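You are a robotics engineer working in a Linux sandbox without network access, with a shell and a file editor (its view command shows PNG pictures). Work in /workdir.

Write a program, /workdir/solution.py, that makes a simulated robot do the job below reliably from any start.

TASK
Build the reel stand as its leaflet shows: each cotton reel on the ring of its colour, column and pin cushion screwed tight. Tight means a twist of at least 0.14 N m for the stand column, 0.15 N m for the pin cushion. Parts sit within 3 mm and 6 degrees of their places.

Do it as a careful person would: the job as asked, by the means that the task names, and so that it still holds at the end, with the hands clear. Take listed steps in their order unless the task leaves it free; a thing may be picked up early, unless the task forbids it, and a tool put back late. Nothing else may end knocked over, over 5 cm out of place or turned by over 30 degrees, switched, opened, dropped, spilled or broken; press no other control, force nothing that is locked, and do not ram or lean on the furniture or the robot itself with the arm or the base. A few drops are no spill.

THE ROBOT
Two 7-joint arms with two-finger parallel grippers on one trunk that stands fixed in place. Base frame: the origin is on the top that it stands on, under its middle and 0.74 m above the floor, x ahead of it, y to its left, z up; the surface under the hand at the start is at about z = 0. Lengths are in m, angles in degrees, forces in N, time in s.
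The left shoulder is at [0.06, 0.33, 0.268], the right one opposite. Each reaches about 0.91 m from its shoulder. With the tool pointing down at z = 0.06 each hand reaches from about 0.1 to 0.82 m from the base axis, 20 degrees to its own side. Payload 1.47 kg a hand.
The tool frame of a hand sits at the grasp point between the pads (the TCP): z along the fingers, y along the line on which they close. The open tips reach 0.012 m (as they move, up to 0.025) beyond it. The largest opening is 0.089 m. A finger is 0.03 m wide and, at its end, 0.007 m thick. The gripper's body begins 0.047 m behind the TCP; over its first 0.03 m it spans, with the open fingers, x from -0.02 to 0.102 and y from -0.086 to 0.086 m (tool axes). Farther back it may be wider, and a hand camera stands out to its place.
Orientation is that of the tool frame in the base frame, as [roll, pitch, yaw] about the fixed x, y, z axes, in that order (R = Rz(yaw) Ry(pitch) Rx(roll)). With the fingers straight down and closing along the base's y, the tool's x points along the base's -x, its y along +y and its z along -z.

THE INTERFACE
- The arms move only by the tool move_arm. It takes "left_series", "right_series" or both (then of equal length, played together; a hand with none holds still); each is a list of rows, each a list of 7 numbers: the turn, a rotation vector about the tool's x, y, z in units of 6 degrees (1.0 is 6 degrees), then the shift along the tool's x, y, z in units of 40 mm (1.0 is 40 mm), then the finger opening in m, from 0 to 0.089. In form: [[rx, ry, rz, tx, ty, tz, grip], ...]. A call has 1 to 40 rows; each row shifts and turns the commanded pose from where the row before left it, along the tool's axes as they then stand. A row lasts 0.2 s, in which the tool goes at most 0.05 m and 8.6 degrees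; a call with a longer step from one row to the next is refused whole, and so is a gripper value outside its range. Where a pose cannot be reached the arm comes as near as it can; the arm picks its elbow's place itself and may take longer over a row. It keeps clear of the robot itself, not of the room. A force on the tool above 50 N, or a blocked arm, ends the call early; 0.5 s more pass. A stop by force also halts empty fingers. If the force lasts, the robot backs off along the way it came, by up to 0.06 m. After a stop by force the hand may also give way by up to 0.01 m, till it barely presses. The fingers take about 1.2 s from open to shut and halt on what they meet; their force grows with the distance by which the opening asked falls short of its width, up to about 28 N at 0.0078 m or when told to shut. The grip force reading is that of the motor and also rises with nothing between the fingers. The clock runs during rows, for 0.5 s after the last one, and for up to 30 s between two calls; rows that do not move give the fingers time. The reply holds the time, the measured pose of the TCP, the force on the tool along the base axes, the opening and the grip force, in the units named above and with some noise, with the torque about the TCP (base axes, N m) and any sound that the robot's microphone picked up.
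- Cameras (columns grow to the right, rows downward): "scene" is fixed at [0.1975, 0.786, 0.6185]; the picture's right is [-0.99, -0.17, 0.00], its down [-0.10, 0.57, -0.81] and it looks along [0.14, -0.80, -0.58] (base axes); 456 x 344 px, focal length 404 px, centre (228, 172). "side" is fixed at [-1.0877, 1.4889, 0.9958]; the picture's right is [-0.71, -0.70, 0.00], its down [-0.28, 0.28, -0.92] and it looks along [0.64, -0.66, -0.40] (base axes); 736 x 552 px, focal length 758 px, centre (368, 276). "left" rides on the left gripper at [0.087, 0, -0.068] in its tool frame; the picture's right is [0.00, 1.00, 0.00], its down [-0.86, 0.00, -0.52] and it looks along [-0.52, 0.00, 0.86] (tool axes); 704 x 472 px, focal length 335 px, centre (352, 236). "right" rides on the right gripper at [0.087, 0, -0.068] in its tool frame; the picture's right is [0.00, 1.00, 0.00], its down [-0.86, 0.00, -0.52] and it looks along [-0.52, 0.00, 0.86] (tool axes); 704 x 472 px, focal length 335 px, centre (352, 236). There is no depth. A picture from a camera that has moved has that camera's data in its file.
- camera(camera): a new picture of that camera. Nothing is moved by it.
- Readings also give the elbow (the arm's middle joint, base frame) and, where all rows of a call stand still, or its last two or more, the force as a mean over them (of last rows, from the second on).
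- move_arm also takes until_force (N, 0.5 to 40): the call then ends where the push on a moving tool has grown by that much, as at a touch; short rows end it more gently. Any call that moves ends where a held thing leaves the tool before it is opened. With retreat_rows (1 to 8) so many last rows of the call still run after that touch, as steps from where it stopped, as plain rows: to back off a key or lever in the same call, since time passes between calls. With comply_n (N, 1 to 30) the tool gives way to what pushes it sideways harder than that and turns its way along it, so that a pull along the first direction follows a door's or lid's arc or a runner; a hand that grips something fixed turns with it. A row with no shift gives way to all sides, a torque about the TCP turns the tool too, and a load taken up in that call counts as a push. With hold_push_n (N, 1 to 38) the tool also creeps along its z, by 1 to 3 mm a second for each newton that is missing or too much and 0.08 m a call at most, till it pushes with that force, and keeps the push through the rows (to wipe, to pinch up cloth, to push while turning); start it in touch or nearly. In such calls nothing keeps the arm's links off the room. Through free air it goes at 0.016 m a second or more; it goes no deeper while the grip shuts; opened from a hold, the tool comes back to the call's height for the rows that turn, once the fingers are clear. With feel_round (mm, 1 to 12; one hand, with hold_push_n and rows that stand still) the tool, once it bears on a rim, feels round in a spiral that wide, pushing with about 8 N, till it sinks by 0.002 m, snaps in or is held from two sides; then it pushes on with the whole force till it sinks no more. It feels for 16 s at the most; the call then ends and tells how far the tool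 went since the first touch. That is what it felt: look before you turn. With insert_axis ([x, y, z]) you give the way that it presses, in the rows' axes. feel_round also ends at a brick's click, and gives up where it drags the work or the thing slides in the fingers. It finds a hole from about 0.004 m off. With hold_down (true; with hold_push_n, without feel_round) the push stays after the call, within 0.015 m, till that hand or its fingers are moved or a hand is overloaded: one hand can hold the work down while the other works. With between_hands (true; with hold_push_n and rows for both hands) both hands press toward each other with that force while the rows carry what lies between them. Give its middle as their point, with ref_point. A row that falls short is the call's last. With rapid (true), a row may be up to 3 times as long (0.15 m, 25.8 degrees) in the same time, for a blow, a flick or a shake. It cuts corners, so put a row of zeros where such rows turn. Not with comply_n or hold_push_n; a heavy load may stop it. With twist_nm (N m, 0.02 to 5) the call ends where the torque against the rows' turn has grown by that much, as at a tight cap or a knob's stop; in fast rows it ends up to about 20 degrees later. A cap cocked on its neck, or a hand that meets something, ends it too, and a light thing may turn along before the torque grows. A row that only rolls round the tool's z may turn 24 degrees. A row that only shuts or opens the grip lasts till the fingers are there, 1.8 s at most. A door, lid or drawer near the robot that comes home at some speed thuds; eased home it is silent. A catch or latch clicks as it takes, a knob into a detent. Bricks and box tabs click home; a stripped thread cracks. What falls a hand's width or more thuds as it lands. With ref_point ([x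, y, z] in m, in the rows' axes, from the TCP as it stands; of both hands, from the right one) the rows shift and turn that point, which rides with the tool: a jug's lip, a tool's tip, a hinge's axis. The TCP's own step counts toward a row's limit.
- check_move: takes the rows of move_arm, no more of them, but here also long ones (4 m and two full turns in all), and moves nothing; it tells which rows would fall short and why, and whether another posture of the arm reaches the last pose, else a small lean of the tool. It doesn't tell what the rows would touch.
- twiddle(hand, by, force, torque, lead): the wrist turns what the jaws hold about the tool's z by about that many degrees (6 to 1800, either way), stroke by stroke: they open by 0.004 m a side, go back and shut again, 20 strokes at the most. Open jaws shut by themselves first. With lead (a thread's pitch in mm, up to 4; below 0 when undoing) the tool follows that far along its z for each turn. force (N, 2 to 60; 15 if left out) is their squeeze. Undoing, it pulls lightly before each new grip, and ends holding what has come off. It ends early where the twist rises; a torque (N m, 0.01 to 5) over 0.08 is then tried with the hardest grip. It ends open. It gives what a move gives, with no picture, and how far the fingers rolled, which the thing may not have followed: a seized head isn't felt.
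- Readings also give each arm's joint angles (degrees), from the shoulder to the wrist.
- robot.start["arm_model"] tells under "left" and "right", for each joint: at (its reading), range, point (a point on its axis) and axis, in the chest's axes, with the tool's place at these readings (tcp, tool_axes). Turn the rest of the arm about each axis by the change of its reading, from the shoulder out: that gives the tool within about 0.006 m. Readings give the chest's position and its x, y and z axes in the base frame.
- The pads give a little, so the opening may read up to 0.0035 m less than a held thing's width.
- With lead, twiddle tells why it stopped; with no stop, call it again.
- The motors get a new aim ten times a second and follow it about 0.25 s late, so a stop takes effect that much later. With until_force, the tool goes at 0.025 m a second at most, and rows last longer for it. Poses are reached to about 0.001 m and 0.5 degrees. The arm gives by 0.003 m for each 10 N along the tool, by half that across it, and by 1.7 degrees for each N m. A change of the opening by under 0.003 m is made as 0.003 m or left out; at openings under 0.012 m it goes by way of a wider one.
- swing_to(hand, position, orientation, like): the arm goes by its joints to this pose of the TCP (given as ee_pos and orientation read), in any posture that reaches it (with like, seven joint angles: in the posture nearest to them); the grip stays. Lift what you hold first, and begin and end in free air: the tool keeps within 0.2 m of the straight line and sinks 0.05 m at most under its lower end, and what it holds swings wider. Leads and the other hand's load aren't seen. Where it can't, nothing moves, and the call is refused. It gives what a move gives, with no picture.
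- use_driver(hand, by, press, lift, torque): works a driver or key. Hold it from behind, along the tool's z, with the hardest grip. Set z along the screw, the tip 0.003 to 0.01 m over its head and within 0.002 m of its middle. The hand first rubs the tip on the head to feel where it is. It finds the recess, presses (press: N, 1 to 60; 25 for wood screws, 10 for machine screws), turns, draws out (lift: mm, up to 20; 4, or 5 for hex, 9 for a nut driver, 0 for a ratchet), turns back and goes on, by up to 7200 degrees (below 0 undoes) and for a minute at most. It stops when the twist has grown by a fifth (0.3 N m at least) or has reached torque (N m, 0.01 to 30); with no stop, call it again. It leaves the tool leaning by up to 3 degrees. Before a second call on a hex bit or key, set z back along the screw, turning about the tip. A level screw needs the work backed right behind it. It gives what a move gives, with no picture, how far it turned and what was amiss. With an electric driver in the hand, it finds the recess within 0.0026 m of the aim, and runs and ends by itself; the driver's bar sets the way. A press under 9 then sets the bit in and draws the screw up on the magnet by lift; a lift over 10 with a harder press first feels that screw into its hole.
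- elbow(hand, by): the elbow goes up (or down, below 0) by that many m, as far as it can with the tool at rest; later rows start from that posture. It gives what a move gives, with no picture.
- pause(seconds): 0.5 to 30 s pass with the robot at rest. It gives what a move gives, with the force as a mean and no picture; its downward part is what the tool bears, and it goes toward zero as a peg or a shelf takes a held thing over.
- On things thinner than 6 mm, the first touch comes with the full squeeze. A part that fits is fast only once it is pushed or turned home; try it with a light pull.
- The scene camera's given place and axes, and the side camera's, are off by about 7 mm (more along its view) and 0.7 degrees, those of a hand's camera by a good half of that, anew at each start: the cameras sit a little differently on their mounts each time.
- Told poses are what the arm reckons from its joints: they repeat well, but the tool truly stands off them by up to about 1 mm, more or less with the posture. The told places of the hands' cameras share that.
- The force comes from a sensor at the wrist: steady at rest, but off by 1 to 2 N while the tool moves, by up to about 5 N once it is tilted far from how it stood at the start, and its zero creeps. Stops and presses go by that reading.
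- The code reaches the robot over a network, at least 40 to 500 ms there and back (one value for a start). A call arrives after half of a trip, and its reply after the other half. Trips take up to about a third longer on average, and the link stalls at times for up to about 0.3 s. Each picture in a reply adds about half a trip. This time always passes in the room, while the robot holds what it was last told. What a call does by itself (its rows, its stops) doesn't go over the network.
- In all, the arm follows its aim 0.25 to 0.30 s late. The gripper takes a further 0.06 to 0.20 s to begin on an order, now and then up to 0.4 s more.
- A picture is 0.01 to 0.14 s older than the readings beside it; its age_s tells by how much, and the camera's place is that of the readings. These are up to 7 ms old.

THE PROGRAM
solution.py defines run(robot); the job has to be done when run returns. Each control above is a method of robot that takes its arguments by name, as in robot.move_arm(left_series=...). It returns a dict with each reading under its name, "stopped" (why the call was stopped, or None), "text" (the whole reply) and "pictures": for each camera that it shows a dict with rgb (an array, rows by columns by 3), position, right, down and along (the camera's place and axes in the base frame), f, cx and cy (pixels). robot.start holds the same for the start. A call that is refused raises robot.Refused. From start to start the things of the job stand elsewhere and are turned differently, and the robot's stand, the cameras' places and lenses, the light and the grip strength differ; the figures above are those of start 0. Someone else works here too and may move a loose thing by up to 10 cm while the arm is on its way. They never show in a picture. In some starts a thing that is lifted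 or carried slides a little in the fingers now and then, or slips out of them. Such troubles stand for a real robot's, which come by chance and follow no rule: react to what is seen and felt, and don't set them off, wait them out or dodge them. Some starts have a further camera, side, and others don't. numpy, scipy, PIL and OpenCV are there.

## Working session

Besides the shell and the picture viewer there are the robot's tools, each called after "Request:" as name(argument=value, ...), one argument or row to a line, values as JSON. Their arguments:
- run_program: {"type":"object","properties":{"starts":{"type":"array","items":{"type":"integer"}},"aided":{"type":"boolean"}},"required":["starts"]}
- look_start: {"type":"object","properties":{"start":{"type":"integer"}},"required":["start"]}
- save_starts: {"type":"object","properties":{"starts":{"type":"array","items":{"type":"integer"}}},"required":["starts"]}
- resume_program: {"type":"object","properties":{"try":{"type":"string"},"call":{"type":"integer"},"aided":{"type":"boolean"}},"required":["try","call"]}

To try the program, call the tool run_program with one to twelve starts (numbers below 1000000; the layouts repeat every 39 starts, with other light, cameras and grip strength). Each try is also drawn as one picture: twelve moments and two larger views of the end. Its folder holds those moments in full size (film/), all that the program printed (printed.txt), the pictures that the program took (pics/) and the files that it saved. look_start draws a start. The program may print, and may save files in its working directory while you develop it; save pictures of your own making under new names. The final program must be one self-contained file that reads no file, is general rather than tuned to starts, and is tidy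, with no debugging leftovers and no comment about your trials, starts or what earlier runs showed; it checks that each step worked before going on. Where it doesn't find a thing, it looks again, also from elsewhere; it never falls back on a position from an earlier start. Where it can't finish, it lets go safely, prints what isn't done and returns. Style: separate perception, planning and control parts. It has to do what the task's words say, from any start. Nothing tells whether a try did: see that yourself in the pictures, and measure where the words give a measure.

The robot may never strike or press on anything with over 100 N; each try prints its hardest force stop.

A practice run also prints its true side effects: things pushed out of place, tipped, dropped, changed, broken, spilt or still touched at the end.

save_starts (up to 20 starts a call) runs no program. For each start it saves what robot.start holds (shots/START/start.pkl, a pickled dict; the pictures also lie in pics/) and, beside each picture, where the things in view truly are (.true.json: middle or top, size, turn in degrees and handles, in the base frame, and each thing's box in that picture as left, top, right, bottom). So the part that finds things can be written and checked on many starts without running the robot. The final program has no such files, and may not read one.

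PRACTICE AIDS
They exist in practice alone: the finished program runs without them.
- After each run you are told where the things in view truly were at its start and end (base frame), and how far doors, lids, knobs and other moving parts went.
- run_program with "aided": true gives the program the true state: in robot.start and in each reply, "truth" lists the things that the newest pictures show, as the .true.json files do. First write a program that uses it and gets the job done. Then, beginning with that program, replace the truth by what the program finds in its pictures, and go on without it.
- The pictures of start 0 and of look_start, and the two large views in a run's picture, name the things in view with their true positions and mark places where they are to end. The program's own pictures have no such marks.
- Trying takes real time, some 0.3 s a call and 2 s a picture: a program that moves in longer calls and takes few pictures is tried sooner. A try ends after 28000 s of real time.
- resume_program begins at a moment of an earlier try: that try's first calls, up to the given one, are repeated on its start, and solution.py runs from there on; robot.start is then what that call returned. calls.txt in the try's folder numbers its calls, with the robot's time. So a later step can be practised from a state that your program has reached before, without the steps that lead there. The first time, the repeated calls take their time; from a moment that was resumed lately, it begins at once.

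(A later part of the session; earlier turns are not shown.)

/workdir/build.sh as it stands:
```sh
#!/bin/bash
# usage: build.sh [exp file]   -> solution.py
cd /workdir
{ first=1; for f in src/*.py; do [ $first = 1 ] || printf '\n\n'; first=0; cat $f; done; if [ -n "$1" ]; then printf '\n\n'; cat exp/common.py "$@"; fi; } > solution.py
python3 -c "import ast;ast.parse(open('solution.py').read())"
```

```bash
cd /workdir; cat src/h_handle.py
```

```text
# =============================================================================
# Control: taking, setting down, fitting and screwing
# =============================================================================

class Handler:
    """The moves that touch a part. Each checks its outcome and raises a Setback if that is amiss."""

    def __init__(self, lookout):
        self.lookout, self.scene, self.planner = lookout, lookout.scene, lookout.planner

    def approach(self, arm, reach):
        self.planner.latest = [(arm, reach.tool)]
        self.lookout.travel(arm, reach.above, reach.joints)

    @staticmethod
    def go_round(arm, grasp, tool):
        """From above the tool pose, go down to it with the fingers open."""
        arm.grip = grasp.opening
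        arm.glide(shifted(tool, HOVER * UP), rest=5)
        if not arm.move(tool, step=0.004, until_force=7) and separation(arm.pose, tool)[0] > 2.5 * MM:
            raise Setback("the fingers met something on their way down")

    def close_on(self, arm, part, grasp, tool):
        self.go_round(arm, grasp, tool)
        arm.set_grip(0.0)
        arm.load, arm.grasp = part, grasp.closed(part, arm.pose)
        if not arm.holding:
            arm.load = None
            arm.set_grip(grasp.opening)
            raise Setback("the fingers did not close on it as they should")

    def take(self, plan, part):
        arm, grasp = plan.arm, plan.grasp
        self.approach(arm, plan.reach)
        self.lookout.confirm(arm, part)
        self.close_on(arm, part, grasp, grasp.aligned(plan.reach.tool, part.pose))
        arm.glide(shifted(arm.aim, HOVER * UP), step=0.012)

    def release(self, arm, way_out, slack=0.014):
        part = arm.load
        part.pose, arm.load = arm.pose @ arm.grasp.hold, None
        arm.set_grip(min(arm.grasp.width + slack, WIDE_OPEN))
        self.withdraw(arm, way_out)

    @staticmethod
    def withdraw(arm, way_out):
        arm.glide(shifted(arm.aim, way_out), step=0.012)
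        arm.set_grip(WIDE_OPEN)

    def set_down(self, arm, tilt):
        """Put the load on a free place of the board, at the given tilt."""
        part = arm.load
        reach = self.planner.to_floor(arm, part, arm.grasp, self.planner.places(part, tilt))
        if not reach:
            raise Setback("there is no place to set it down")
        meant = reach.tool @ arm.grasp.hold
        self.approach(arm, reach)
        self.lookout.read_load(arm)
        tool = arm.grasp.aligned(reach.tool, meant)
        arm.glide(shifted(tool, 8 * MM * UP), step=0.012)
        arm.move(shifted(tool, -8 * MM * UP), step=MM, until_force=3.5)
        self.release(arm, HOVER * UP)

    def bring_over_seat(self, arm):
        """Carry the load to above the stand and look; the way out from its seat."""
        part = arm.load
        for _ in range(4):
            reach = self.planner.to_seat(arm, part, arm.grasp)
            if not reach:
                raise Setback("it cannot be brought to its seat as it is held")
            before = arm.grasp.hold
            self.approach(arm, reach)
            view = self.lookout.read_load(arm)
            foot_moved = self.lookout.read_foot([view], [part])
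            if part.kind == "reel" and recolour([view], self.scene, part):
                continue
            if not foot_moved and separation(before, arm.grasp.hold)[1] < 5:
                return reach.above[:3, 3] - reach.tool[:3, 3]
        raise Setback("the part or the stand keeps moving")

    def insert(self, arm):
        """Bring the load onto its mate, down to its seat or to where its thread begins; the way out from there."""
        part, scene = arm.load, self.scene
        way_out, fitting = self.bring_over_seat(arm), FITTINGS[part.kind]
        if np.linalg.norm(way_out) > look_height(part) + 0.02:
            arm.glide(arm.grasp.aligned(arm.aim, scene.seat(part, look_height(part))), step=0.005, until_force=8)
            if self.lookout.read_foot([self.lookout.read_load(arm)], [part]):
                raise Setback("the stand has moved")
        for attempt in range(5):
            arm.glide(arm.grasp.aligned(arm.aim, scene.seat(part, fitting.entry + 12 * MM)), step=0.008, rest=1)
            self.press_home(arm)
            if not self.gone_in(arm):
                self.lookout.read_bearing(arm)
                if attempt and np.hypot(*self.shortfall(arm)[:2]) < 2 * MM:
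                    inward = -scene.foot.axis @ arm.pose[:3, :3]
                    arm.move(rest=6, hold_push_n=9, feel_round=2 + attempt, insert_axis=inward.tolist())
                    if not self.gone_in(arm):
                        self.lookout.read_bearing(arm)
            if self.gone_in(arm):
                return way_out
            arm.glide(shifted(arm.aim, 8 * MM * UP), step=0.004)
        raise Setback("it does not go onto its mate")

    def shortfall(self, arm):
        """Where the load is, seen from the end of its way in."""
        if not arm.holding:
            raise Setback("it slipped out of the fingers")
        end = self.scene.seat(arm.load, FITTINGS[arm.load.kind].thread)
        return carry(inverse(end), (arm.pose @ arm.grasp.hold)[:3, 3])

    def gone_in(self, arm):
        return self.shortfall(arm)[2] < max(2.5 * MM, FITTINGS[arm.load.kind].way_in - 7 * MM)

    def press_home(self, arm):
        """Go down gently until the load bears on something, and on more firmly if it is past the rim by then."""
        fitting = FITTINGS[arm.load.kind]
        beyond = arm.grasp.aligned(arm.aim, self.scene.seat(arm.load, fitting.thread - 3 * MM))
        for force in (5, 9, 9):
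            if arm.move(beyond, step=1.5 * MM, until_force=force) \
                    or not 2 * MM < self.shortfall(arm)[2] < fitting.way_in - 2 * MM:
                return

    def centre_on(self, arm):
        """Leave the load on its thread, with the hand in line with it."""
        part, grasp = arm.load, top_grasps(arm.load)[0]
        part.pose, arm.load = self.scene.seat(part, FITTINGS[part.kind].thread), None
        coaxial = grasp.aligned(arm.aim, part.pose)
        if np.linalg.norm(np.cross((arm.pose - coaxial)[:3, 3], part.axis)) > 1.2 * MM or separation(arm.pose, coaxial)[1] > 2:
            arm.set_grip(grasp.opening)
            arm.glide(coaxial, step=0.003, swivel=2, rest=1)

    def screw(self, arm, part):
        """Screw the part between the fingers tight; they end open round it."""
        fitting = FITTINGS[part.kind]
        left, confirmed = 360 * (fitting.thread / fitting.pitch + 3), 0
        while left > 0 and confirmed < 2:
            rolled, tight = arm.twiddle(40 if confirmed else 540, fitting.pitch, TIGHT, 12)
            confirmed = confirmed + 1 if tight else 0
            left -= max(rolled, 40)
        if confirmed < 2:
            raise Setback("it does not get tight")

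    def fit(self, arm):
        """Put the load on the stand and see that it is home."""
        part = arm.load
        way_out = self.insert(arm)
        if FITTINGS[part.kind].thread:
            self.centre_on(arm)
            self.screw(arm, part)
            self.withdraw(arm, way_out + 0.02 * UP)
        else:
            self.release(arm, way_out, slack=0.007)
        self.check_home(arm, part)

    def tighten(self, part):
        """Screw on a part that is on its thread already; to lift it would lift the stand."""
        plan = self.planner.plan_tightening(part)
        if not plan:
            raise Setback("it cannot be reached on the stand")
        arm, height = plan.arm, (part.at(0) - self.scene.seat(part)[:3, 3]) @ part.axis
        self.approach(arm, plan.reach)
        if self.lookout.read_foot([self.lookout.look(arm)], [part]):
            raise Setback("the stand has moved")
        self.go_round(arm, plan.grasp, plan.grasp.aligned(plan.reach.tool, self.scene.seat(part, height)))
        self.screw(arm, part)
        self.withdraw(arm, HOVER * UP)
        self.check_home(arm, part)

    def check_home(self, arm, part):
        part.pose = self.scene.seat(part)
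        view = self.lookout.look(arm)
        with suppress(Setback):
            self.lookout.read_foot([view], [part])
        if not self.lookout.is_home([view], part) and not self.lookout.is_home(self.lookout.look_at_foot(), part):
            raise Setback("it is not home")
        part.pose, part.fitted = self.scene.seat(part), True

    def drag_foot(self, shift):
        foot, plan = self.scene.foot, self.planner.plan_drag(shift)
        if not plan:
            raise Setback("its stud cannot be reached")
        arm = plan.arm
        self.approach(arm, plan.reach)
        if self.lookout.read_foot([self.lookout.look(arm)]):
            raise Setback("it has moved")
        end = foot.at(0) + shift
        end[2] = BOARD_SIZE[2] * (self.scene.inside_board(end) > 0)
        self.close_on(arm, foot, plan.grasp, plan.grasp.aligned(plan.reach.tool, foot.pose))
        try:
            arm.move(arm.grasp.aligned(arm.aim, pose(end)), step=0.003, swivel=1, rest=2, until_force=35)
        finally:
            before, held, arm.load = foot.pose, arm.pose @ arm.grasp.hold, None
            self.scene.move_foot(pose(held[:3, 3], axes_along(held[:3, 2], before[:3, 0])))
            arm.set_grip(plan.grasp.opening)
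        self.withdraw(arm, HOVER * UP)

    def recover(self):
        """After a setback: have both hands empty, open and well above the table."""
        for arm in self.lookout.arms.values():
            part = arm.load
            if part:
                arm.pause()
                part.pose = arm.pose @ arm.grasp.hold
            if arm.holding:
                self.rise(arm)
                for tilt in (next_tilt(part), 90, part.tilt):
                    with suppress(Setback):
                        if arm.holding:
                            self.set_down(arm, tilt)
            if arm.holding:
                arm.move(shifted(arm.aim, -arm.pose[2, 3] * UP), step=0.003, until_force=4)
                arm.set_grip(arm.grasp.opening)
            if arm.load:
                part.pose = rest_pose(part.shape, self.scene, carry(arm.pose @ arm.grasp.hold, part.shape.middle), 0, 90)
                arm.load = None
            if not arm.grip:
                arm.set_grip(arm.opening + 0.01)
            self.rise(arm)
            arm.set_grip(WIDE_OPEN)

    @staticmethod
    def rise(arm):
        arm.aim = arm.pose if separation(arm.pose, arm.aim)[0] > 6 * MM else arm.aim
        if arm.pose[2, 3] < 0.2:
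            arm.move(shifted(arm.aim, (0.22 - arm.pose[2, 3]) * UP), step=0.012)
```

```bash
cd /workdir; export OMP_NUM_THREADS=1 OPENBLAS_NUM_THREADS=1; cp -r src src_ctx7; ./build.sh exp/log.py; wc -l solution.py; python3 -m pyflakes solution.py 2>&1 | head; cat exp/log.py; cat rep.py
```

```text
2666 solution.py
python3.13: No module named pyflakes
# ---- development logging
_S=dict(n=0,truth=[],t=0,calls=0,lo=None)
def L(*a):
    with open('log.txt','a') as f: print('%5.0f c%d p%d'%(_S['t'],_S['calls'],_S['n']),*a,file=f)
def mm(v): return '('+','.join('%.1f'%(x*1000) for x in v)+')'
def terr(part,place=None):
    p=part if place is None else replace(part,pose=place)
    c=[t for t in _S['truth'] if KINDS.get(t['name'])==p.kind]
    if not c: return ''
    t=min(c,key=lambda t:np.linalg.norm(np.array(t['centre'])-p.middle))
    return 'err%s tilt %.0f/%.0f'%(mm(p.middle-t['centre']),p.tilt,t['tilt'])
def wrap(owner,name,after=None,before=None):
    g=globals(); f=getattr(owner,name) if owner else g[name]
    def w(*a,**k):
        if before: before(*a,**k)
        t=_time.process_time(); r=f(*a,**k); _S['dt']=_time.process_time()-t
        if after: after(r,*a,**k)
        return r
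    if owner: setattr(owner,name,w)
    else: g[name]=w
def _ord(self,control,**k):
    _S['calls']+=1
    try: _ord0(self,control,**k)
    except Refusal as e:
        L('REFUSED',self.name,{x:(np.round(v,3).tolist() if x in('position','like') else '') for x,v in k.items()},str(e)[:200]); raise
    _S['t']=self.reply['time']
    txt=[l for l in note(self) if l.strip() and not l.startswith('truth')]
    if self.stopped or len(txt)>0: L('  reply',self.name,[x for x in k if 'series' not in x],mm(self.pose[:3,3]),'op %.4f'%self.opening,'F',np.round(self.reply[self.name+'_ft_force'],1),' | '.join(txt).replace('the force on the tool changed by as much as was asked','TOUCH').split('; the commanded')[0][:330])
_ord0=Arm._order; Arm._order=_ord
def _pic(self):
    r=self.robot.camera(camera=self.name); _S['calls']+=1; _S['truth']=r.get('truth',[]); return r['pictures'][self.name]
Arm.picture=_pic
def _look(v,lo,arm):
    v.n=_S['n']
    with open('views.pkl','ab') as f:
        pickle.dump(dict(n=_S['n'],hand=arm.name,tool=v.tool,opening=v.opening,mount=v.camera.mount,cast=v.camera.cast,hulls=v.robot_hulls,f=v.focal,c=v.centre,truth=_S['truth'],scene=scene_state(lo.scene),load=arm.load and (lo.scene.parts.index(arm.load) if arm.load in lo.scene.parts else -1),hold=arm.load and arm.grasp.hold,call=_S['calls'],joints=arm.joints),f)
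    _S['n']+=1
wrap(Lookout,'look',_look)
def ns(views): return [v.n for v in views] if len(views)<5 else '%d..%d'%(views[0].n,views[-1].n)
wrap(None,'find_part',lambda r,views,sc,p,*a:L('find',p.name,ns(views),mm(carry(r[0],p.shape.middle)),'m %.2f'%r[1],terr(p,r[0]) if len(views)<5 else 'tilt %.0f'%replace(p,pose=r[0]).tilt))
wrap(None,'find_on_mates',lambda r,views,sc,p:r[1]>0.2 and L('onmate',p.name,ns(views),'off',mm(carry(inverse(sc.seat(p)),carry(r[0],p.shape.middle))-p.shape.middle),'m %.2f'%r[1],terr(p,r[0])))
wrap(None,'find_in_hand',lambda r,view,p,hold:L('inhand',p.name,view.n,'shift',mm(carry(r[0],p.shape.middle)-carry(hold,p.shape.middle)),'ang %.1f'%angle_between(r[0][:3,2],hold[:3,2]),'m %.2f'%r[1],terr(p,view.tool@r[0]),'| before',terr(p,view.tool@hold)))
wrap(Lookout,'is_home',lambda r,lo,views,p:L('is_home',p.name,r))
wrap(Lookout,'confirm',lambda r,lo,arm,p:L('confirmed',p.name,terr(p),'m %.2f'%_S['pm']))
wrap(None,'polished',lambda r,*a:_S.update(pm=r[1]))
wrap(None,'fit_outline',lambda r,*a,**k:_S.update(fit=r))
wrap(Lookout,'read_foot',lambda r,lo,views,*a,**k:L('foot',ns(views),mm(lo.scene.foot.middle),'yaw %.1f'%bearing(lo.scene.foot.pose[:3,0]),'sup %.2f n %d'%(_S['fit'].support,_S['fit'].count),terr(lo.scene.foot),'MOVED' if r else ''))
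wrap(Lookout,'calibrate',lambda r,lo,*a:L('calib',*[(mm((x.camera.mount-CAMERA_MOUNT)[:3,3]),'%.2f deg'%separation(x.camera.mount,CAMERA_MOUNT)[1]) for x in lo.arms.values()],terr(lo.scene.foot)))
for _n in ('find_board','find_block','find_leaflet','find_foot'): wrap(None,_n,lambda r,*a,_n=_n:L(_n,mm(r[0].pose[:3,3]),'%.0f'%bearing(r[0].pose[:3,0]),'m %.2f'%r[1]))
wrap(Planner,'plan',lambda r,pl,p:L('PLAN',p.name,mm(p.middle),'t%.0f az%.0f'%(p.tilt,bearing(p.axis)),'->',r and (r.tilt,r.arm.name,'cost %.1f lean %.0f open %.3f'%(r.cost,r.grasp.lean,r.grasp.opening)),'dt %.0f'%_S['dt']))
wrap(Handler,'press_home',lambda r,h,arm:L('press_home',arm.holding and h.gone_in(arm),'z over seat',mm(carry(inverse(h.scene.seat(arm.load)),(arm.pose@arm.grasp.hold)[:3,3]))))
wrap(None,'find_on_rim',lambda r,view,p,hold,h:L('onrim',p.name,view.n,'shift',mm((view.tool@r[0]-view.tool@hold)[:3,3]),'ang %.1f'%angle_between(r[0][:3,2],hold[:3,2]),'m %.2f'%r[1],terr(p,view.tool@r[0]),'| before',terr(p,view.tool@hold)))
wrap(None,'recolour',lambda r,views,sc,p:r and L('RECOLOUR',p.name))
wrap(Handler,'drag_foot',before=lambda h,s:L('DRAG',mm(s)))
wrap(Arm,'set_grip',lambda r,arm,o:o==0 and L('shut',arm.name,mm(arm.pose[:3,3]),'op %.4f'%arm.opening))
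wrap(Handler,'recover',before=lambda h:L('RECOVER',repr(sys.exc_info()[1]),[f.name for f in traceback.extract_tb(sys.exc_info()[2]) if f.name not in('w','attempt')]))
wrap(Lookout,'sweep',before=lambda lo:L('SWEEP'))
import sys
_run=run
def run(robot):
    try: _run(robot)
    except Exception:
        L(traceback.format_exc()); print(traceback.format_exc()[-900:])
    L('END cpu %.0f'%_time.process_time()); print('robot time %.0f calls %d pics %d cpu %.0f'%(_S['t'],_S['calls'],_S['n'],_time.process_time()))
"""summarise logs of a run number: setbacks and odd things"""
import sys,glob,re
for d in sorted(glob.glob(f'/workdir/runs/{sys.argv[1]}_start*'),key=lambda d:int(d.split('start')[-1])):
    L=open(d+'/log.txt').read().split('\n'); out=[]
    for i,l in enumerate(L):
        if 'RECOVER Setback' in l: out.append(l[:18].strip()+' '+re.sub(r"stopped in row \d+ \((\w)\w+ hand\)|; the commanded.*?'\)",'',l.split('Setback(')[1])[:150])
        elif 'SWEEP' in l and i: out.append(l.strip())
        elif 'press_home False' in l or 'Traceback' in l or '-> None' in l: out.append(l.strip()[:110])
    print(d.split('/')[-1],'refused',sum('REFUSED' in l for l in L),'feel',sum("'feel_round'" in l for l in L),'nothome',sum(re.search('is_home.*False',l) is not None for l in L),L[-2].strip()[:40])
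    for o in out[:int(sys.argv[2]) if len(sys.argv)>2 else 8]: print('    ',o)
```

Request:
run_program(
  starts=[19,24,28,36,37],
  aided=true,
)

```text
start 19: the program ran to its end; ended at 1621 s after 704 calls; force stops 0; side effects: none; picture: runs/019_start19/film.png
truly, at the start (base frame, m): round stand foot middle [0.2, -0.179, 0.03], turned -10.0 degrees; reel pin middle [0.371, 0.139, 0.049], turned -86.0 degrees; cotton reel middle [0.379, -0.181, 0.031], turned -124.0 degrees; reel pin middle [0.374, 0.099, 0.049], turned -86.0 degrees; cotton reel middle [0.163, -0.318, 0.014], turned -82.0 degrees; reel pin middle [0.377, 0.059, 0.049], turned -86.0 degrees; cotton reel middle [0.338, -0.256, 0.031], turned 174.0 degrees; reel pin middle [0.38, 0.019, 0.049], turned -86.0 degrees; cotton reel middle [0.317, -0.438, 0.031], turned -72.0 degrees; reel pin middle [0.384, -0.021, 0.049], turned -86.0 degrees; cotton reel middle [0.156, -0.422, 0.014], turned 83.0 degrees; steel thimble middle [0.268, -0.458, 0.02], turned -136.0 degrees; button dish middle [0.21, 0.173, 0.017], turned 115.0 degrees; stand column middle [0.53, 0.073, 0.016], turned -26.0 degrees; pin cushion middle [0.393, -0.464, 0.038], turned -179.0 degrees; reel stand leaflet middle [0.599, -0.182, 0.133], turned -91.0 degrees
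truly, at the end (base frame, m): round stand foot middle [0.231, -0.179, 0.03], turned -17.0 degrees; reel pin middle [0.267, -0.219, 0.053], turned -152.0 degrees; cotton reel middle [0.178, -0.19, 0.057], turned 86.0 degrees; reel pin middle [0.283, -0.167, 0.053], turned -32.0 degrees; cotton reel middle [0.194, -0.138, 0.057], turned -73.0 degrees; reel pin middle [0.246, -0.128, 0.053], turned 25.0 degrees; cotton reel middle [0.246, -0.128, 0.057], turned -52.0 degrees; reel pin middle [0.194, -0.139, 0.053], turned 17.0 degrees; cotton reel middle [0.282, -0.167, 0.057], turned -87.0 degrees; reel pin middle [0.178, -0.191, 0.053], turned -6.0 degrees; cotton reel middle [0.267, -0.218, 0.057], turned -89.0 degrees; steel thimble middle [0.214, -0.23, 0.046], turned 134.0 degrees; button dish middle [0.231, -0.179, 0.137], turned 144.0 degrees; stand column middle [0.231, -0.179, 0.09], turned -176.0 degrees; pin cushion middle [0.231, -0.179, 0.161], turned 133.0 degrees
Setback with the column: a move ended early (stopped in row 5 (right hand): the held thing left the tool; the commanded pose is now the measured one).
The reel stand is built.
robot time 1621 calls 704 pics 157 cpu 110

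start 24: the program ran to its end; ended at 1467 s after 595 calls; force stops 0; side effects: none; picture: runs/019_start24/film.png
truly, at the start (base frame, m): round stand foot middle [0.3, 0.002, 0.03], turned -84.0 degrees; reel pin middle [0.344, 0.293, 0.049], turned -84.0 degrees; cotton reel middle [0.189, -0.021, 0.031], turned -95.0 degrees; reel pin middle [0.348, 0.253, 0.049], turned -84.0 degrees; cotton reel middle [0.479, -0.378, 0.022], turned -45.0 degrees; reel pin middle [0.353, 0.214, 0.049], turned -84.0 degrees; cotton reel middle [0.466, -0.274, 0.031], turned -88.0 degrees; reel pin middle [0.357, 0.174, 0.049], turned -84.0 degrees; cotton reel middle [0.338, -0.374, 0.022], turned -5.0 degrees; reel pin middle [0.361, 0.134, 0.049], turned -84.0 degrees; cotton reel middle [0.19, -0.071, 0.031], turned -154.0 degrees; steel thimble middle [0.425, -0.373, 0.011], turned -43.0 degrees; button dish middle [0.212, 0.168, 0.019], turned -9.0 degrees; stand column middle [0.175, 0.026, 0.024], turned -52.0 degrees; pin cushion middle [0.115, -0.237, 0.028], turned 69.0 degrees; reel stand leaflet middle [0.6, 0.031, 0.133], turned -93.0 degrees
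truly, at the end (base frame, m): round stand foot middle [0.3, 0.002, 0.03], turned -84.0 degrees; reel pin middle [0.278, -0.047, 0.053], turned -82.0 degrees; cotton reel middle [0.269, 0.045, 0.057], turned 115.0 degrees; reel pin middle [0.331, -0.042, 0.053], turned -63.0 degrees; cotton reel middle [0.321, 0.051, 0.057], turned 60.0 degrees; reel pin middle [0.353, 0.007, 0.053], turned -74.0 degrees; cotton reel middle [0.353, 0.008, 0.057], turned -103.0 degrees; reel pin middle [0.322, 0.051, 0.053], turned -54.0 degrees; cotton reel middle [0.332, -0.042, 0.057], turned -51.0 degrees; reel pin middle [0.268, 0.045, 0.053], turned -19.0 degrees; cotton reel middle [0.278, -0.047, 0.057], turned 161.0 degrees; steel thimble middle [0.247, -0.003, 0.046], turned -119.0 degrees; button dish middle [0.299, 0.002, 0.137], turned -8.0 degrees; stand column middle [0.3, 0.002, 0.09], turned 63.0 degrees; pin cushion middle [0.3, 0.002, 0.161], turned -58.0 degrees
Setback with the column: the fingers met something on their way down.
The reel stand is built.
robot time 1467 calls 595 pics 129 cpu 87

start 28: the program ran to its end; ended at 1474 s after 642 calls; force stops 0; side effects: none; picture: runs/019_start28/film.png
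truly, at the start (base frame, m): round stand foot middle [0.187, -0.133, 0.029], turned 147.0 degrees; reel pin middle [0.396, 0.176, 0.049], turned -87.0 degrees; cotton reel middle [0.213, -0.384, 0.031], turned 99.0 degrees; reel pin middle [0.398, 0.136, 0.049], turned -87.0 degrees; cotton reel middle [0.276, -0.479, 0.022], turned -155.0 degrees; reel pin middle [0.4, 0.096, 0.049], turned -87.0 degrees; cotton reel middle [0.316, -0.348, 0.031], turned -111.0 degrees; reel pin middle [0.402, 0.056, 0.049], turned -87.0 degrees; cotton reel middle [0.481, -0.324, 0.031], turned 95.0 degrees; reel pin middle [0.403, 0.016, 0.049], turned -87.0 degrees; cotton reel middle [0.445, -0.149, 0.031], turned -177.0 degrees; steel thimble middle [0.396, -0.34, 0.02], turned 67.0 degrees; button dish middle [0.258, 0.236, 0.015], turned 10.0 degrees; stand column middle [0.215, 0.147, 0.025], turned 39.0 degrees; pin cushion middle [0.444, -0.476, 0.029], turned -136.0 degrees; pin block middle [0.4, 0.096, 0.021], turned -87.0 degrees
truly, at the end (base frame, m): round stand foot middle [0.23, -0.128, 0.03], turned 145.0 degrees; reel pin middle [0.206, -0.079, 0.053], turned -72.0 degrees; cotton reel middle [0.282, -0.132, 0.057], turned 107.0 degrees; reel pin middle [0.176, -0.124, 0.053], turned -72.0 degrees; cotton reel middle [0.253, -0.177, 0.057], turned -60.0 degrees; reel pin middle [0.199, -0.173, 0.053], turned -132.0 degrees; cotton reel middle [0.199, -0.173, 0.057], turned 130.0 degrees; reel pin middle [0.253, -0.177, 0.053], turned -73.0 degrees; cotton reel middle [0.176, -0.123, 0.057], turned 96.0 degrees; reel pin middle [0.283, -0.133, 0.053], turned -167.0 degrees; cotton reel middle [0.207, -0.079, 0.057], turned 96.0 degrees; steel thimble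 middle [0.261, -0.083, 0.046], turned -67.0 degrees; button dish middle [0.229, -0.129, 0.137], turned 10.0 degrees; stand column middle [0.23, -0.128, 0.09], turned -14.0 degrees; pin cushion middle [0.23, -0.128, 0.161], turned -170.0 degrees
Setback with the purple reel: a swing ended early (stopped (right hand): the held thing left the tool; the commanded pose is now the measured one).
The reel stand is built.
robot time 1474 calls 642 pics 143 cpu 85

start 36: the program ran to its end; ended at 1268 s after 581 calls; force stops 0; side effects: none; picture: runs/019_start36/film.png
truly, at the start (base frame, m): round stand foot middle [0.342, 0.015, 0.03], turned -92.0 degrees; reel pin middle [0.427, 0.297, 0.049], turned -92.0 degrees; cotton reel middle [0.385, -0.379, 0.022], turned -128.0 degrees; reel pin middle [0.426, 0.257, 0.049], turned -92.0 degrees; cotton reel middle [0.452, -0.041, 0.031], turned 16.0 degrees; reel pin middle [0.424, 0.217, 0.049], turned -92.0 degrees; cotton reel middle [0.304, -0.374, 0.022], turned 147.0 degrees; reel pin middle [0.423, 0.177, 0.049], turned -92.0 degrees; cotton reel middle [0.47, -0.175, 0.031], turned 149.0 degrees; reel pin middle [0.422, 0.137, 0.049], turned -92.0 degrees; cotton reel middle [0.459, 0.077, 0.031], turned 44.0 degrees; steel thimble middle [0.492, -0.11, 0.01], turned 95.0 degrees; button dish middle [0.2, 0.256, 0.017], turned 100.0 degrees; stand column middle [0.353, 0.229, 0.025], turned -165.0 degrees; pin cushion middle [0.207, -0.046, 0.038], turned 121.0 degrees; pin block middle [0.424, 0.217, 0.021], turned -92.0 degrees
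truly, at the end (base frame, m): round stand foot middle [0.342, 0.015, 0.03], turned -92.0 degrees; reel pin middle [0.314, -0.031, 0.053], turned -92.0 degrees; cotton reel middle [0.317, 0.062, 0.057], turned 112.0 degrees; reel pin middle [0.368, -0.032, 0.053], turned -92.0 degrees; cotton reel middle [0.371, 0.061, 0.057], turned -120.0 degrees; reel pin middle [0.396, 0.013, 0.053], turned -122.0 degrees; cotton reel middle [0.396, 0.014, 0.057], turned 165.0 degrees; reel pin middle [0.371, 0.061, 0.053], turned 13.0 degrees; cotton reel middle [0.368, -0.032, 0.057], turned 29.0 degrees; reel pin middle [0.317, 0.063, 0.053], turned -63.0 degrees; cotton reel middle [0.314, -0.03, 0.057], turned -92.0 degrees; steel thimble middle [0.287, 0.018, 0.046], turned 88.0 degrees; button dish middle [0.343, 0.014, 0.137], turned 101.0 degrees; stand column middle [0.342, 0.015, 0.09], turned 143.0 degrees; pin cushion middle [0.342, 0.015, 0.161], turned 97.0 degrees
The reel stand is built.
robot time 1268 calls 581 pics 130 cpu 71

start 37: the program ran to its end; ended at 1587 s after 640 calls; force stops 0; side effects: none; picture: runs/019_start37/film.png
truly, at the start (base frame, m): round stand foot middle [0.251, -0.013, 0.03], turned 48.0 degrees; reel pin middle [0.387, 0.287, 0.049], turned -88.0 degrees; cotton reel middle [0.493, -0.374, 0.022], turned 25.0 degrees; reel pin middle [0.389, 0.247, 0.049], turned -88.0 degrees; cotton reel middle [0.421, -0.213, 0.031], turned -57.0 degrees; reel pin middle [0.39, 0.207, 0.049], turned -88.0 degrees; cotton reel middle [0.317, -0.152, 0.031], turned -171.0 degrees; reel pin middle [0.392, 0.167, 0.049], turned -88.0 degrees; cotton reel middle [0.216, -0.374, 0.022], turned -93.0 degrees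; reel pin middle [0.393, 0.127, 0.049], turned -88.0 degrees; cotton reel middle [0.321, -0.365, 0.022], turned 23.0 degrees; steel thimble middle [0.132, -0.163, 0.009], turned 104.0 degrees; button dish middle [0.238, 0.149, 0.019], turned 90.0 degrees; stand column middle [0.277, 0.306, 0.023], turned -47.0 degrees; pin cushion middle [0.042, -0.211, 0.023], turned 97.0 degrees; pin block middle [0.39, 0.207, 0.021], turned -88.0 degrees
truly, at the end (base frame, m): round stand foot middle [0.251, -0.013, 0.03], turned 49.0 degrees; reel pin middle [0.302, 0.004, 0.053], turned -87.0 degrees; cotton reel middle [0.24, -0.066, 0.057], turned -64.0 degrees; reel pin middle [0.261, 0.039, 0.053], turned -21.0 degrees; cotton reel middle [0.201, -0.031, 0.057], turned 153.0 degrees; reel pin middle [0.211, 0.022, 0.053], turned -148.0 degrees; cotton reel middle [0.211, 0.022, 0.057], turned 69.0 degrees; reel pin middle [0.2, -0.031, 0.053], turned -87.0 degrees; cotton reel middle [0.261, 0.039, 0.057], turned 9.0 degrees; reel pin middle [0.241, -0.066, 0.053], turned -87.0 degrees; cotton reel middle [0.302, 0.004, 0.057], turned 23.0 degrees; steel thimble middle [0.292, -0.049, 0.046], turned -30.0 degrees; button dish middle [0.252, -0.013, 0.137], turned 92.0 degrees; stand column middle [0.251, -0.013, 0.09], turned -144.0 degrees; pin cushion middle [0.251, -0.013, 0.161], turned -72.0 degrees
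Setback with the column: the fingers met something on their way down.
Setback with the column: a swing ended early (stopped (right hand): the held thing left the tool; the commanded pose is now the measured one).
The reel stand is built.
robot time 1587 calls 640 pics 134 cpu 94
```

```bash
cd /workdir; cp -r src src_ok019; python3 rep.py 019 12
```

```text
019_start19 refused 1 feel 1 nothome 6 1621 c704 p157 END cpu 110
     307 c159 p39 REC 'a move ended early (: the held thing left the tool ['mount', 'take', 'glide']
     1398 c674 p151 press_home False z over seat (-0.2,-0.4,12.3)
     1406 c679 p152 press_home False z over seat (-0.1,0.5,11.8)
019_start24 refused 0 feel 0 nothome 2 1467 c595 p129 END cpu 87
     147 c76 p23 RECO 'the fingers met something on their way down') ['mount', 'take', 'close_on', 'go_round']
019_start28 refused 0 feel 1 nothome 4 1474 c642 p143 END cpu 85
     958 c458 p107 RE 'a swing ended early (stopped (right hand): the held thing left the tool ['mount', 'fit', 'insert', 'bring_over_seat', 'approach', 'travel', 'swing']
     1238 c610 p137 press_home False z over seat (-0.4,-0.1,10.2)
     1245 c615 p138 press_home False z over seat (-0.1,0.0,11.8)
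019_start36 refused 0 feel 1 nothome 4 1268 c581 p130 END cpu 71
     1039 c552 p124 press_home False z over seat (-0.2,-0.2,10.2)
     1045 c557 p125 press_home False z over seat (0.2,-0.1,12.6)
019_start37 refused 1 feel 0 nothome 2 1587 c640 p134 END cpu 94
     168 c80 p23 RECO 'the fingers met something on their way down') ['mount', 'take', 'close_on', 'go_round']
     268 c125 p30 REC 'a swing ended early (stopped (right hand): the held thing left the tool ['mount', 'set_down', 'approach', 'travel', 'swing']
```

View /workdir/runs/019_start28/film.png

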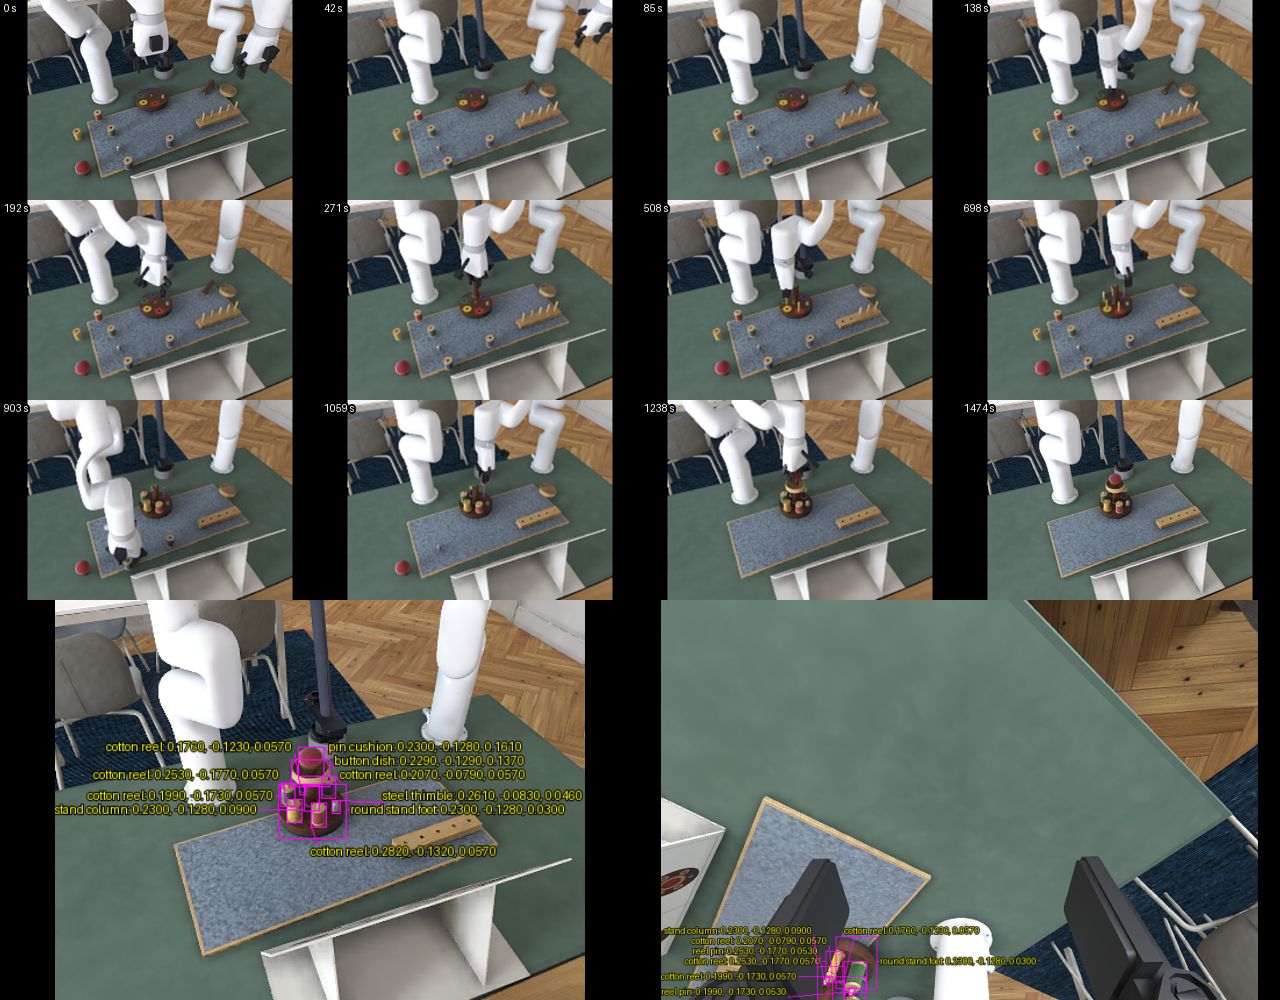

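```bash
cd /workdir; grep -n "" runs/019_start19/log.txt | sed -n '/DRAG/,/c200 /p' | cut -c1-230 | head -70
```

```text
20:  117 c66 p20 DRAG (36.0,0.0,0.0)
21:  140 c72 p21 foot [20] (200.1,-179.5,29.0) yaw 80.2 sup 1.00 n 190 err(0.1,-0.5,-1.0) tilt 0/0 
22:  150 c75 p21 shut left (200.1,-179.4,63.9) op 0.0075
23:  159 c79 p21 RECOVER None []
24:  172 c89 p24 foot [21, 22, 23] (230.9,-179.0,26.8) yaw 77.1 sup 0.58 n 570 err(-1.1,-0.0,-3.2) tilt 0/0 
25:  215 c116 p32 calib ('(0.5,1.3,-1.6)', '0.50 deg') ('(-4.8,-2.5,7.7)', '0.41 deg') err(0.4,0.2,-1.0) tilt 0/0
26:  234 c125 p34 find column [32, 33] (530.2,72.7,16.0) m 0.64 err(0.2,-0.3,0.0) tilt 91/91
27:  234 c125 p34 PLAN column (530.2,72.7,16.0) t91 az-116 -> (90, 'right', 'cost 4.7 lean 91 open 0.043') dt 4
28:  252 c131 p35 confirmed column err(0.5,-0.4,-0.1) tilt 91/91 m 0.66
29:  260 c134 p35 shut right (527.3,73.5,30.9) op 0.0283
30:  271 c140 p36 inhand column 35 shift (-0.2,-0.0,0.0) ang 0.8 m 0.54 err(0.8,-0.2,-0.4) tilt 90/90 | before err(0.7,-0.0,-0.4) tilt 90/90
31:  277 c142 p36   reply right ['until_force'] (276.0,-3.6,39.5) op 0.0283 F [-0.1 -0.3  0.4] stopped in row 12 (right hand): TOUCH
32:  289 c151 p38 find column [36, 37] (276.2,-4.0,24.6) m 0.69 err(0.2,-0.0,-0.4) tilt 90/91
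33:  289 c151 p38 PLAN column (276.2,-4.0,24.6) t90 az135 -> (0, 'right', 'cost 2.1 lean 45 open 0.043') dt 0
34:  296 c155 p39 confirmed column err(0.0,0.1,-0.3) tilt 91/91 m 0.67
35:  304 c158 p39 shut right (267.4,4.3,38.5) op 0.0283
36:  307 c159 p39   reply right [] (267.4,4.3,99.2) op 0.0000 F [ 0.3 -1.7 -0.3] stopped in row 5 (right hand): the held thing left the tool
37:  307 c159 p39 RECOVER Setback('a move ended early (stopped in row 5 (right hand): the held thing left the tool; the commanded pose is now the measured one)') ['mount', 'take', 'glide']
38:  322 c169 p41 find column [39, 40] (255.9,17.1,24.6) m 0.74 err(-0.1,0.1,-0.4) tilt 91/91
39:  322 c169 p41 PLAN column (255.9,17.1,24.6) t91 az134 -> (0, 'right', 'cost 3.7 lean 53 open 0.043') dt 1
40:  330 c173 p42 confirmed column err(-0.1,0.1,-0.4) tilt 91/91 m 0.59
41:  338 c176 p42 shut right (248.9,24.6,38.4) op 0.0283
42:  345 c181 p43 inhand column 42 shift (3.7,0.1,-2.1) ang 0.8 m 0.55 err(0.5,0.0,-1.5) tilt 1/2 | before err(0.8,-0.4,-5.7) tilt 0/2
43:  351 c183 p43   reply right ['until_force'] (283.6,15.5,68.6) op 0.0281 F [ 0.2  0.4 -0.6] stopped in row 13 (right hand): TOUCH
44:  365 c193 p45 find column [43, 44] (273.4,27.0,63.9) m 0.67 err(0.4,-0.0,-0.1) tilt 0/0
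45:  365 c193 p45 PLAN column (273.4,27.0,63.9) t0 az0 -> (None, 'right', 'cost 0.9 lean 0 open 0.043') dt 0
46:  369 c196 p46 confirmed column err(0.3,-0.1,-0.1) tilt 0/0 m 0.63
47:  377 c199 p46 shut right (273.4,26.6,98.0) op 0.0291
48:  383 c203 p47 inhand column 46 shift (0.1,0.1,0.0) ang 0.1 m 0.33 err(0.5,-0.0,0.6) tilt 0/0 | before err(0.3,-0.0,0.7) tilt 0/0
49:  383 c203 p47 foot [46] (232.1,-179.2,29.0) yaw 77.1 sup 1.00 n 183 err(0.1,-0.2,-1.0) tilt 0/0 
50:  389 c205 p47   reply right ['until_force'] (231.6,-179.6,129.0) op 0.0291 F [-0.4 -0.6  0.3] stopped in row 16 (right hand): TOUCH
51:  389 c205 p47 press_home True z over seat (-0.4,0.1,5.3)
52:  420 c206 p47   reply right ['hand', 'by', 'force', 'torque', 'lead'] (232.3,-178.5,127.5) op 0.0437 F [ 0.  -0.7 -0.4] fingers rolled: 540.0 | strokes: 4
53:  459 c207 p47   reply right ['hand', 'by', 'force', 'torque', 'lead'] (231.7,-179.0,125.8) op 0.0437 F [ 0.  -0.8 -0.2] fingers rolled: 540.0 | strokes: 4
54:  496 c208 p47   reply right ['hand', 'by', 'force', 'torque', 'lead'] (230.8,-179.5,123.5) op 0.0437 F [-0.1 -0.6 -0.3] fingers rolled: 360.0 | strokes: 4 | stopped: the twist at the wrist rose to the torque asked for
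55:  508 c209 p47   reply right ['hand', 'by', 'force', 'torque', 'lead'] (230.8,-179.4,123.4) op 0.0429 F [-0.3 -0.8 -0.2] fingers rolled: 1.0 | strokes: 2 | stopped: the twist at the wrist rose to the torque asked for
56:  513 c213 p48 foot [47] (230.8,-179.2,29.0) yaw 72.7 sup 1.00 n 157 err(-0.2,0.8,-1.0) tilt 0/0 
57:  513 c213 p48 onmate column [47] off (0.2,0.2,-0.4) m 0.56 err(-0.3,1.1,-0.9) tilt 0/0
58:  513 c213 p48 is_home column True
59:  521 c219 p50 find pin for the red ring [48, 49] (439.3,62.9,10.8) m 0.50 err(61.3,3.9,-38.2) tilt 93/0
60:  521 c219 p50 onmate pin for the red ring [48, 49] off (223.7,-145.8,-4.0) m 0.54 err(-0.2,0.1,0.0) tilt 0/0
61:  521 c219 p50 PLAN pin for the red ring (383.8,-20.9,49.0) t0 az-42 -> (None, 'right', 'cost 4.7 lean 0 open 0.022') dt 2
62:  528 c222 p51 confirmed pin for the red ring err(0.1,-0.3,0.6) tilt 0/0 m 0.40
63:  536 c225 p51 shut right (384.4,-21.6,90.4) op 0.0081
64:  542 c229 p52 inhand pin for the red ring 51 shift (-0.1,0.1,-0.0) ang 0.1 m 0.55 err(0.8,-0.5,1.1) tilt 0/0 | before err(0.9,-0.5,1.1) tilt 0/0
65:  542 c229 p52 foot [51] (230.7,-179.3,29.0) yaw 72.7 sup 0.84 n 227 err(-0.3,0.7,-1.0) tilt 0/0 
66:  549 c232 p53 inhand pin for the red ring 52 shift (0.0,0.0,0.0) ang 0.0 m 0.55 err(-0.2,-0.3,1.0) tilt 0/0 | before err(-0.2,-0.3,1.0) tilt 0/0
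67:  549 c232 p53 foot [52] (230.6,-179.2,29.0) yaw 72.7 sup 0.77 n 193 err(-0.4,0.8,-1.0) tilt 0/0 
68:  557 c234 p53   reply right ['until_force'] (178.0,-190.9,95.1) op 0.0075 F [-0.2 -0.9  0.5] stopped in row 22 (right hand): TOUCH
69:  557 c234 p53 press_home True z over seat (-0.0,0.4,1.3)
70:  566 c240 p54 foot [53] (230.8,-179.7,29.0) yaw 72.6 sup 0.80 n 238 err(-0.2,0.3,-1.0) tilt 0/0 
71:  566 c240 p54 onmate pin for the red ring [53] off (-0.3,-0.4,3.2) m 0.62 err(0.4,-0.9,3.2) tilt 1/0
72:  566 c240 p54 is_home pin for the red ring False
73:  582 c250 p57 foot [54, 55, 56] (230.9,-179.4,29.0) yaw 72.6 sup 0.83 n 729 err(-0.1,0.6,-1.0) tilt 0/0 
74:  582 c250 p57 onmate pin for the red ring [54, 55, 56] off (-0.2,-0.2,-0.0) m 0.68 err(0.3,-0.5,-0.0) tilt 0/0
75:  582 c250 p57 is_home pin for the red ring True
76:  592 c257 p59 find pin for the yellow ring [57, 58] (380.3,19.4,49.0) m 0.00 err(-0.7,0.4,-0.0) tilt 0/0
77:  592 c257 p59 onmate pin for the yellow ring [57, 58] off (207.2,-130.3,-4.0) m 0.63 err(-0.3,0.1,-0.0) tilt 0/0
78:  592 c257 p59 PLAN pin for the yellow ring (380.7,19.1,49.0) t0 az6 -> (None, 'left', 'cost 0.8 lean 0 open 0.022') dt 0
79:  603 c262 p60 confirmed pin for the yellow ring err(-0.3,-0.0,-0.1) tilt 0/0 m 0.51
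80:  611 c265 p60 shut left (380.6,19.5,90.3) op 0.0081
81:  620 c269 p61 inhand pin for the yellow ring 60 shift (0.1,-0.2,0.0) ang 0.2 m 0.57 err(-0.4,-0.1,-0.5) tilt 0/0 | before err(-0.2,-0.1,-0.4) tilt 0/0
82:  620 c269 p61 foot [60] (230.6,-179.4,29.0) yaw 72.6 sup 0.85 n 180 err(-0.4,0.6,-1.0) tilt 0/0 
83:  629 c273 p62 inhand pin for the yellow ring 61 shift (-0.2,-0.0,-0.0) ang 0.3 m 0.51 err(-0.5,-0.4,-0.9) tilt 0/0 | before err(-0.6,-0.2,-0.9) tilt 0/0
84:  629 c273 p62 foot [61] (230.6,-179.5,29.0) yaw 72.6 sup 0.87 n 163 err(-0.4,0.5,-1.0) tilt 0/0 
85:  636 c275 p62 press_home True z over seat (-0.4,0.2,-0.4)
86:  644 c280 p63 foot [62] (230.4,-179.3,29.0) yaw 72.5 sup 0.79 n 232 err(-0.6,0.7,-1.0) tilt 0/0 
87:  644 c280 p63 onmate pin for the yellow ring [62] off (0.2,0.2,3.9) m 0.56 err(-0.3,0.7,3.9) tilt 0/0
88:  644 c280 p63 is_home pin for the yellow ring False
89:  662 c290 p66 foot [63, 64, 65] (230.4,-179.5,29.0) yaw 72.5 sup 0.82 n 749 err(-0.6,0.5,-1.0) tilt 0/0 
```

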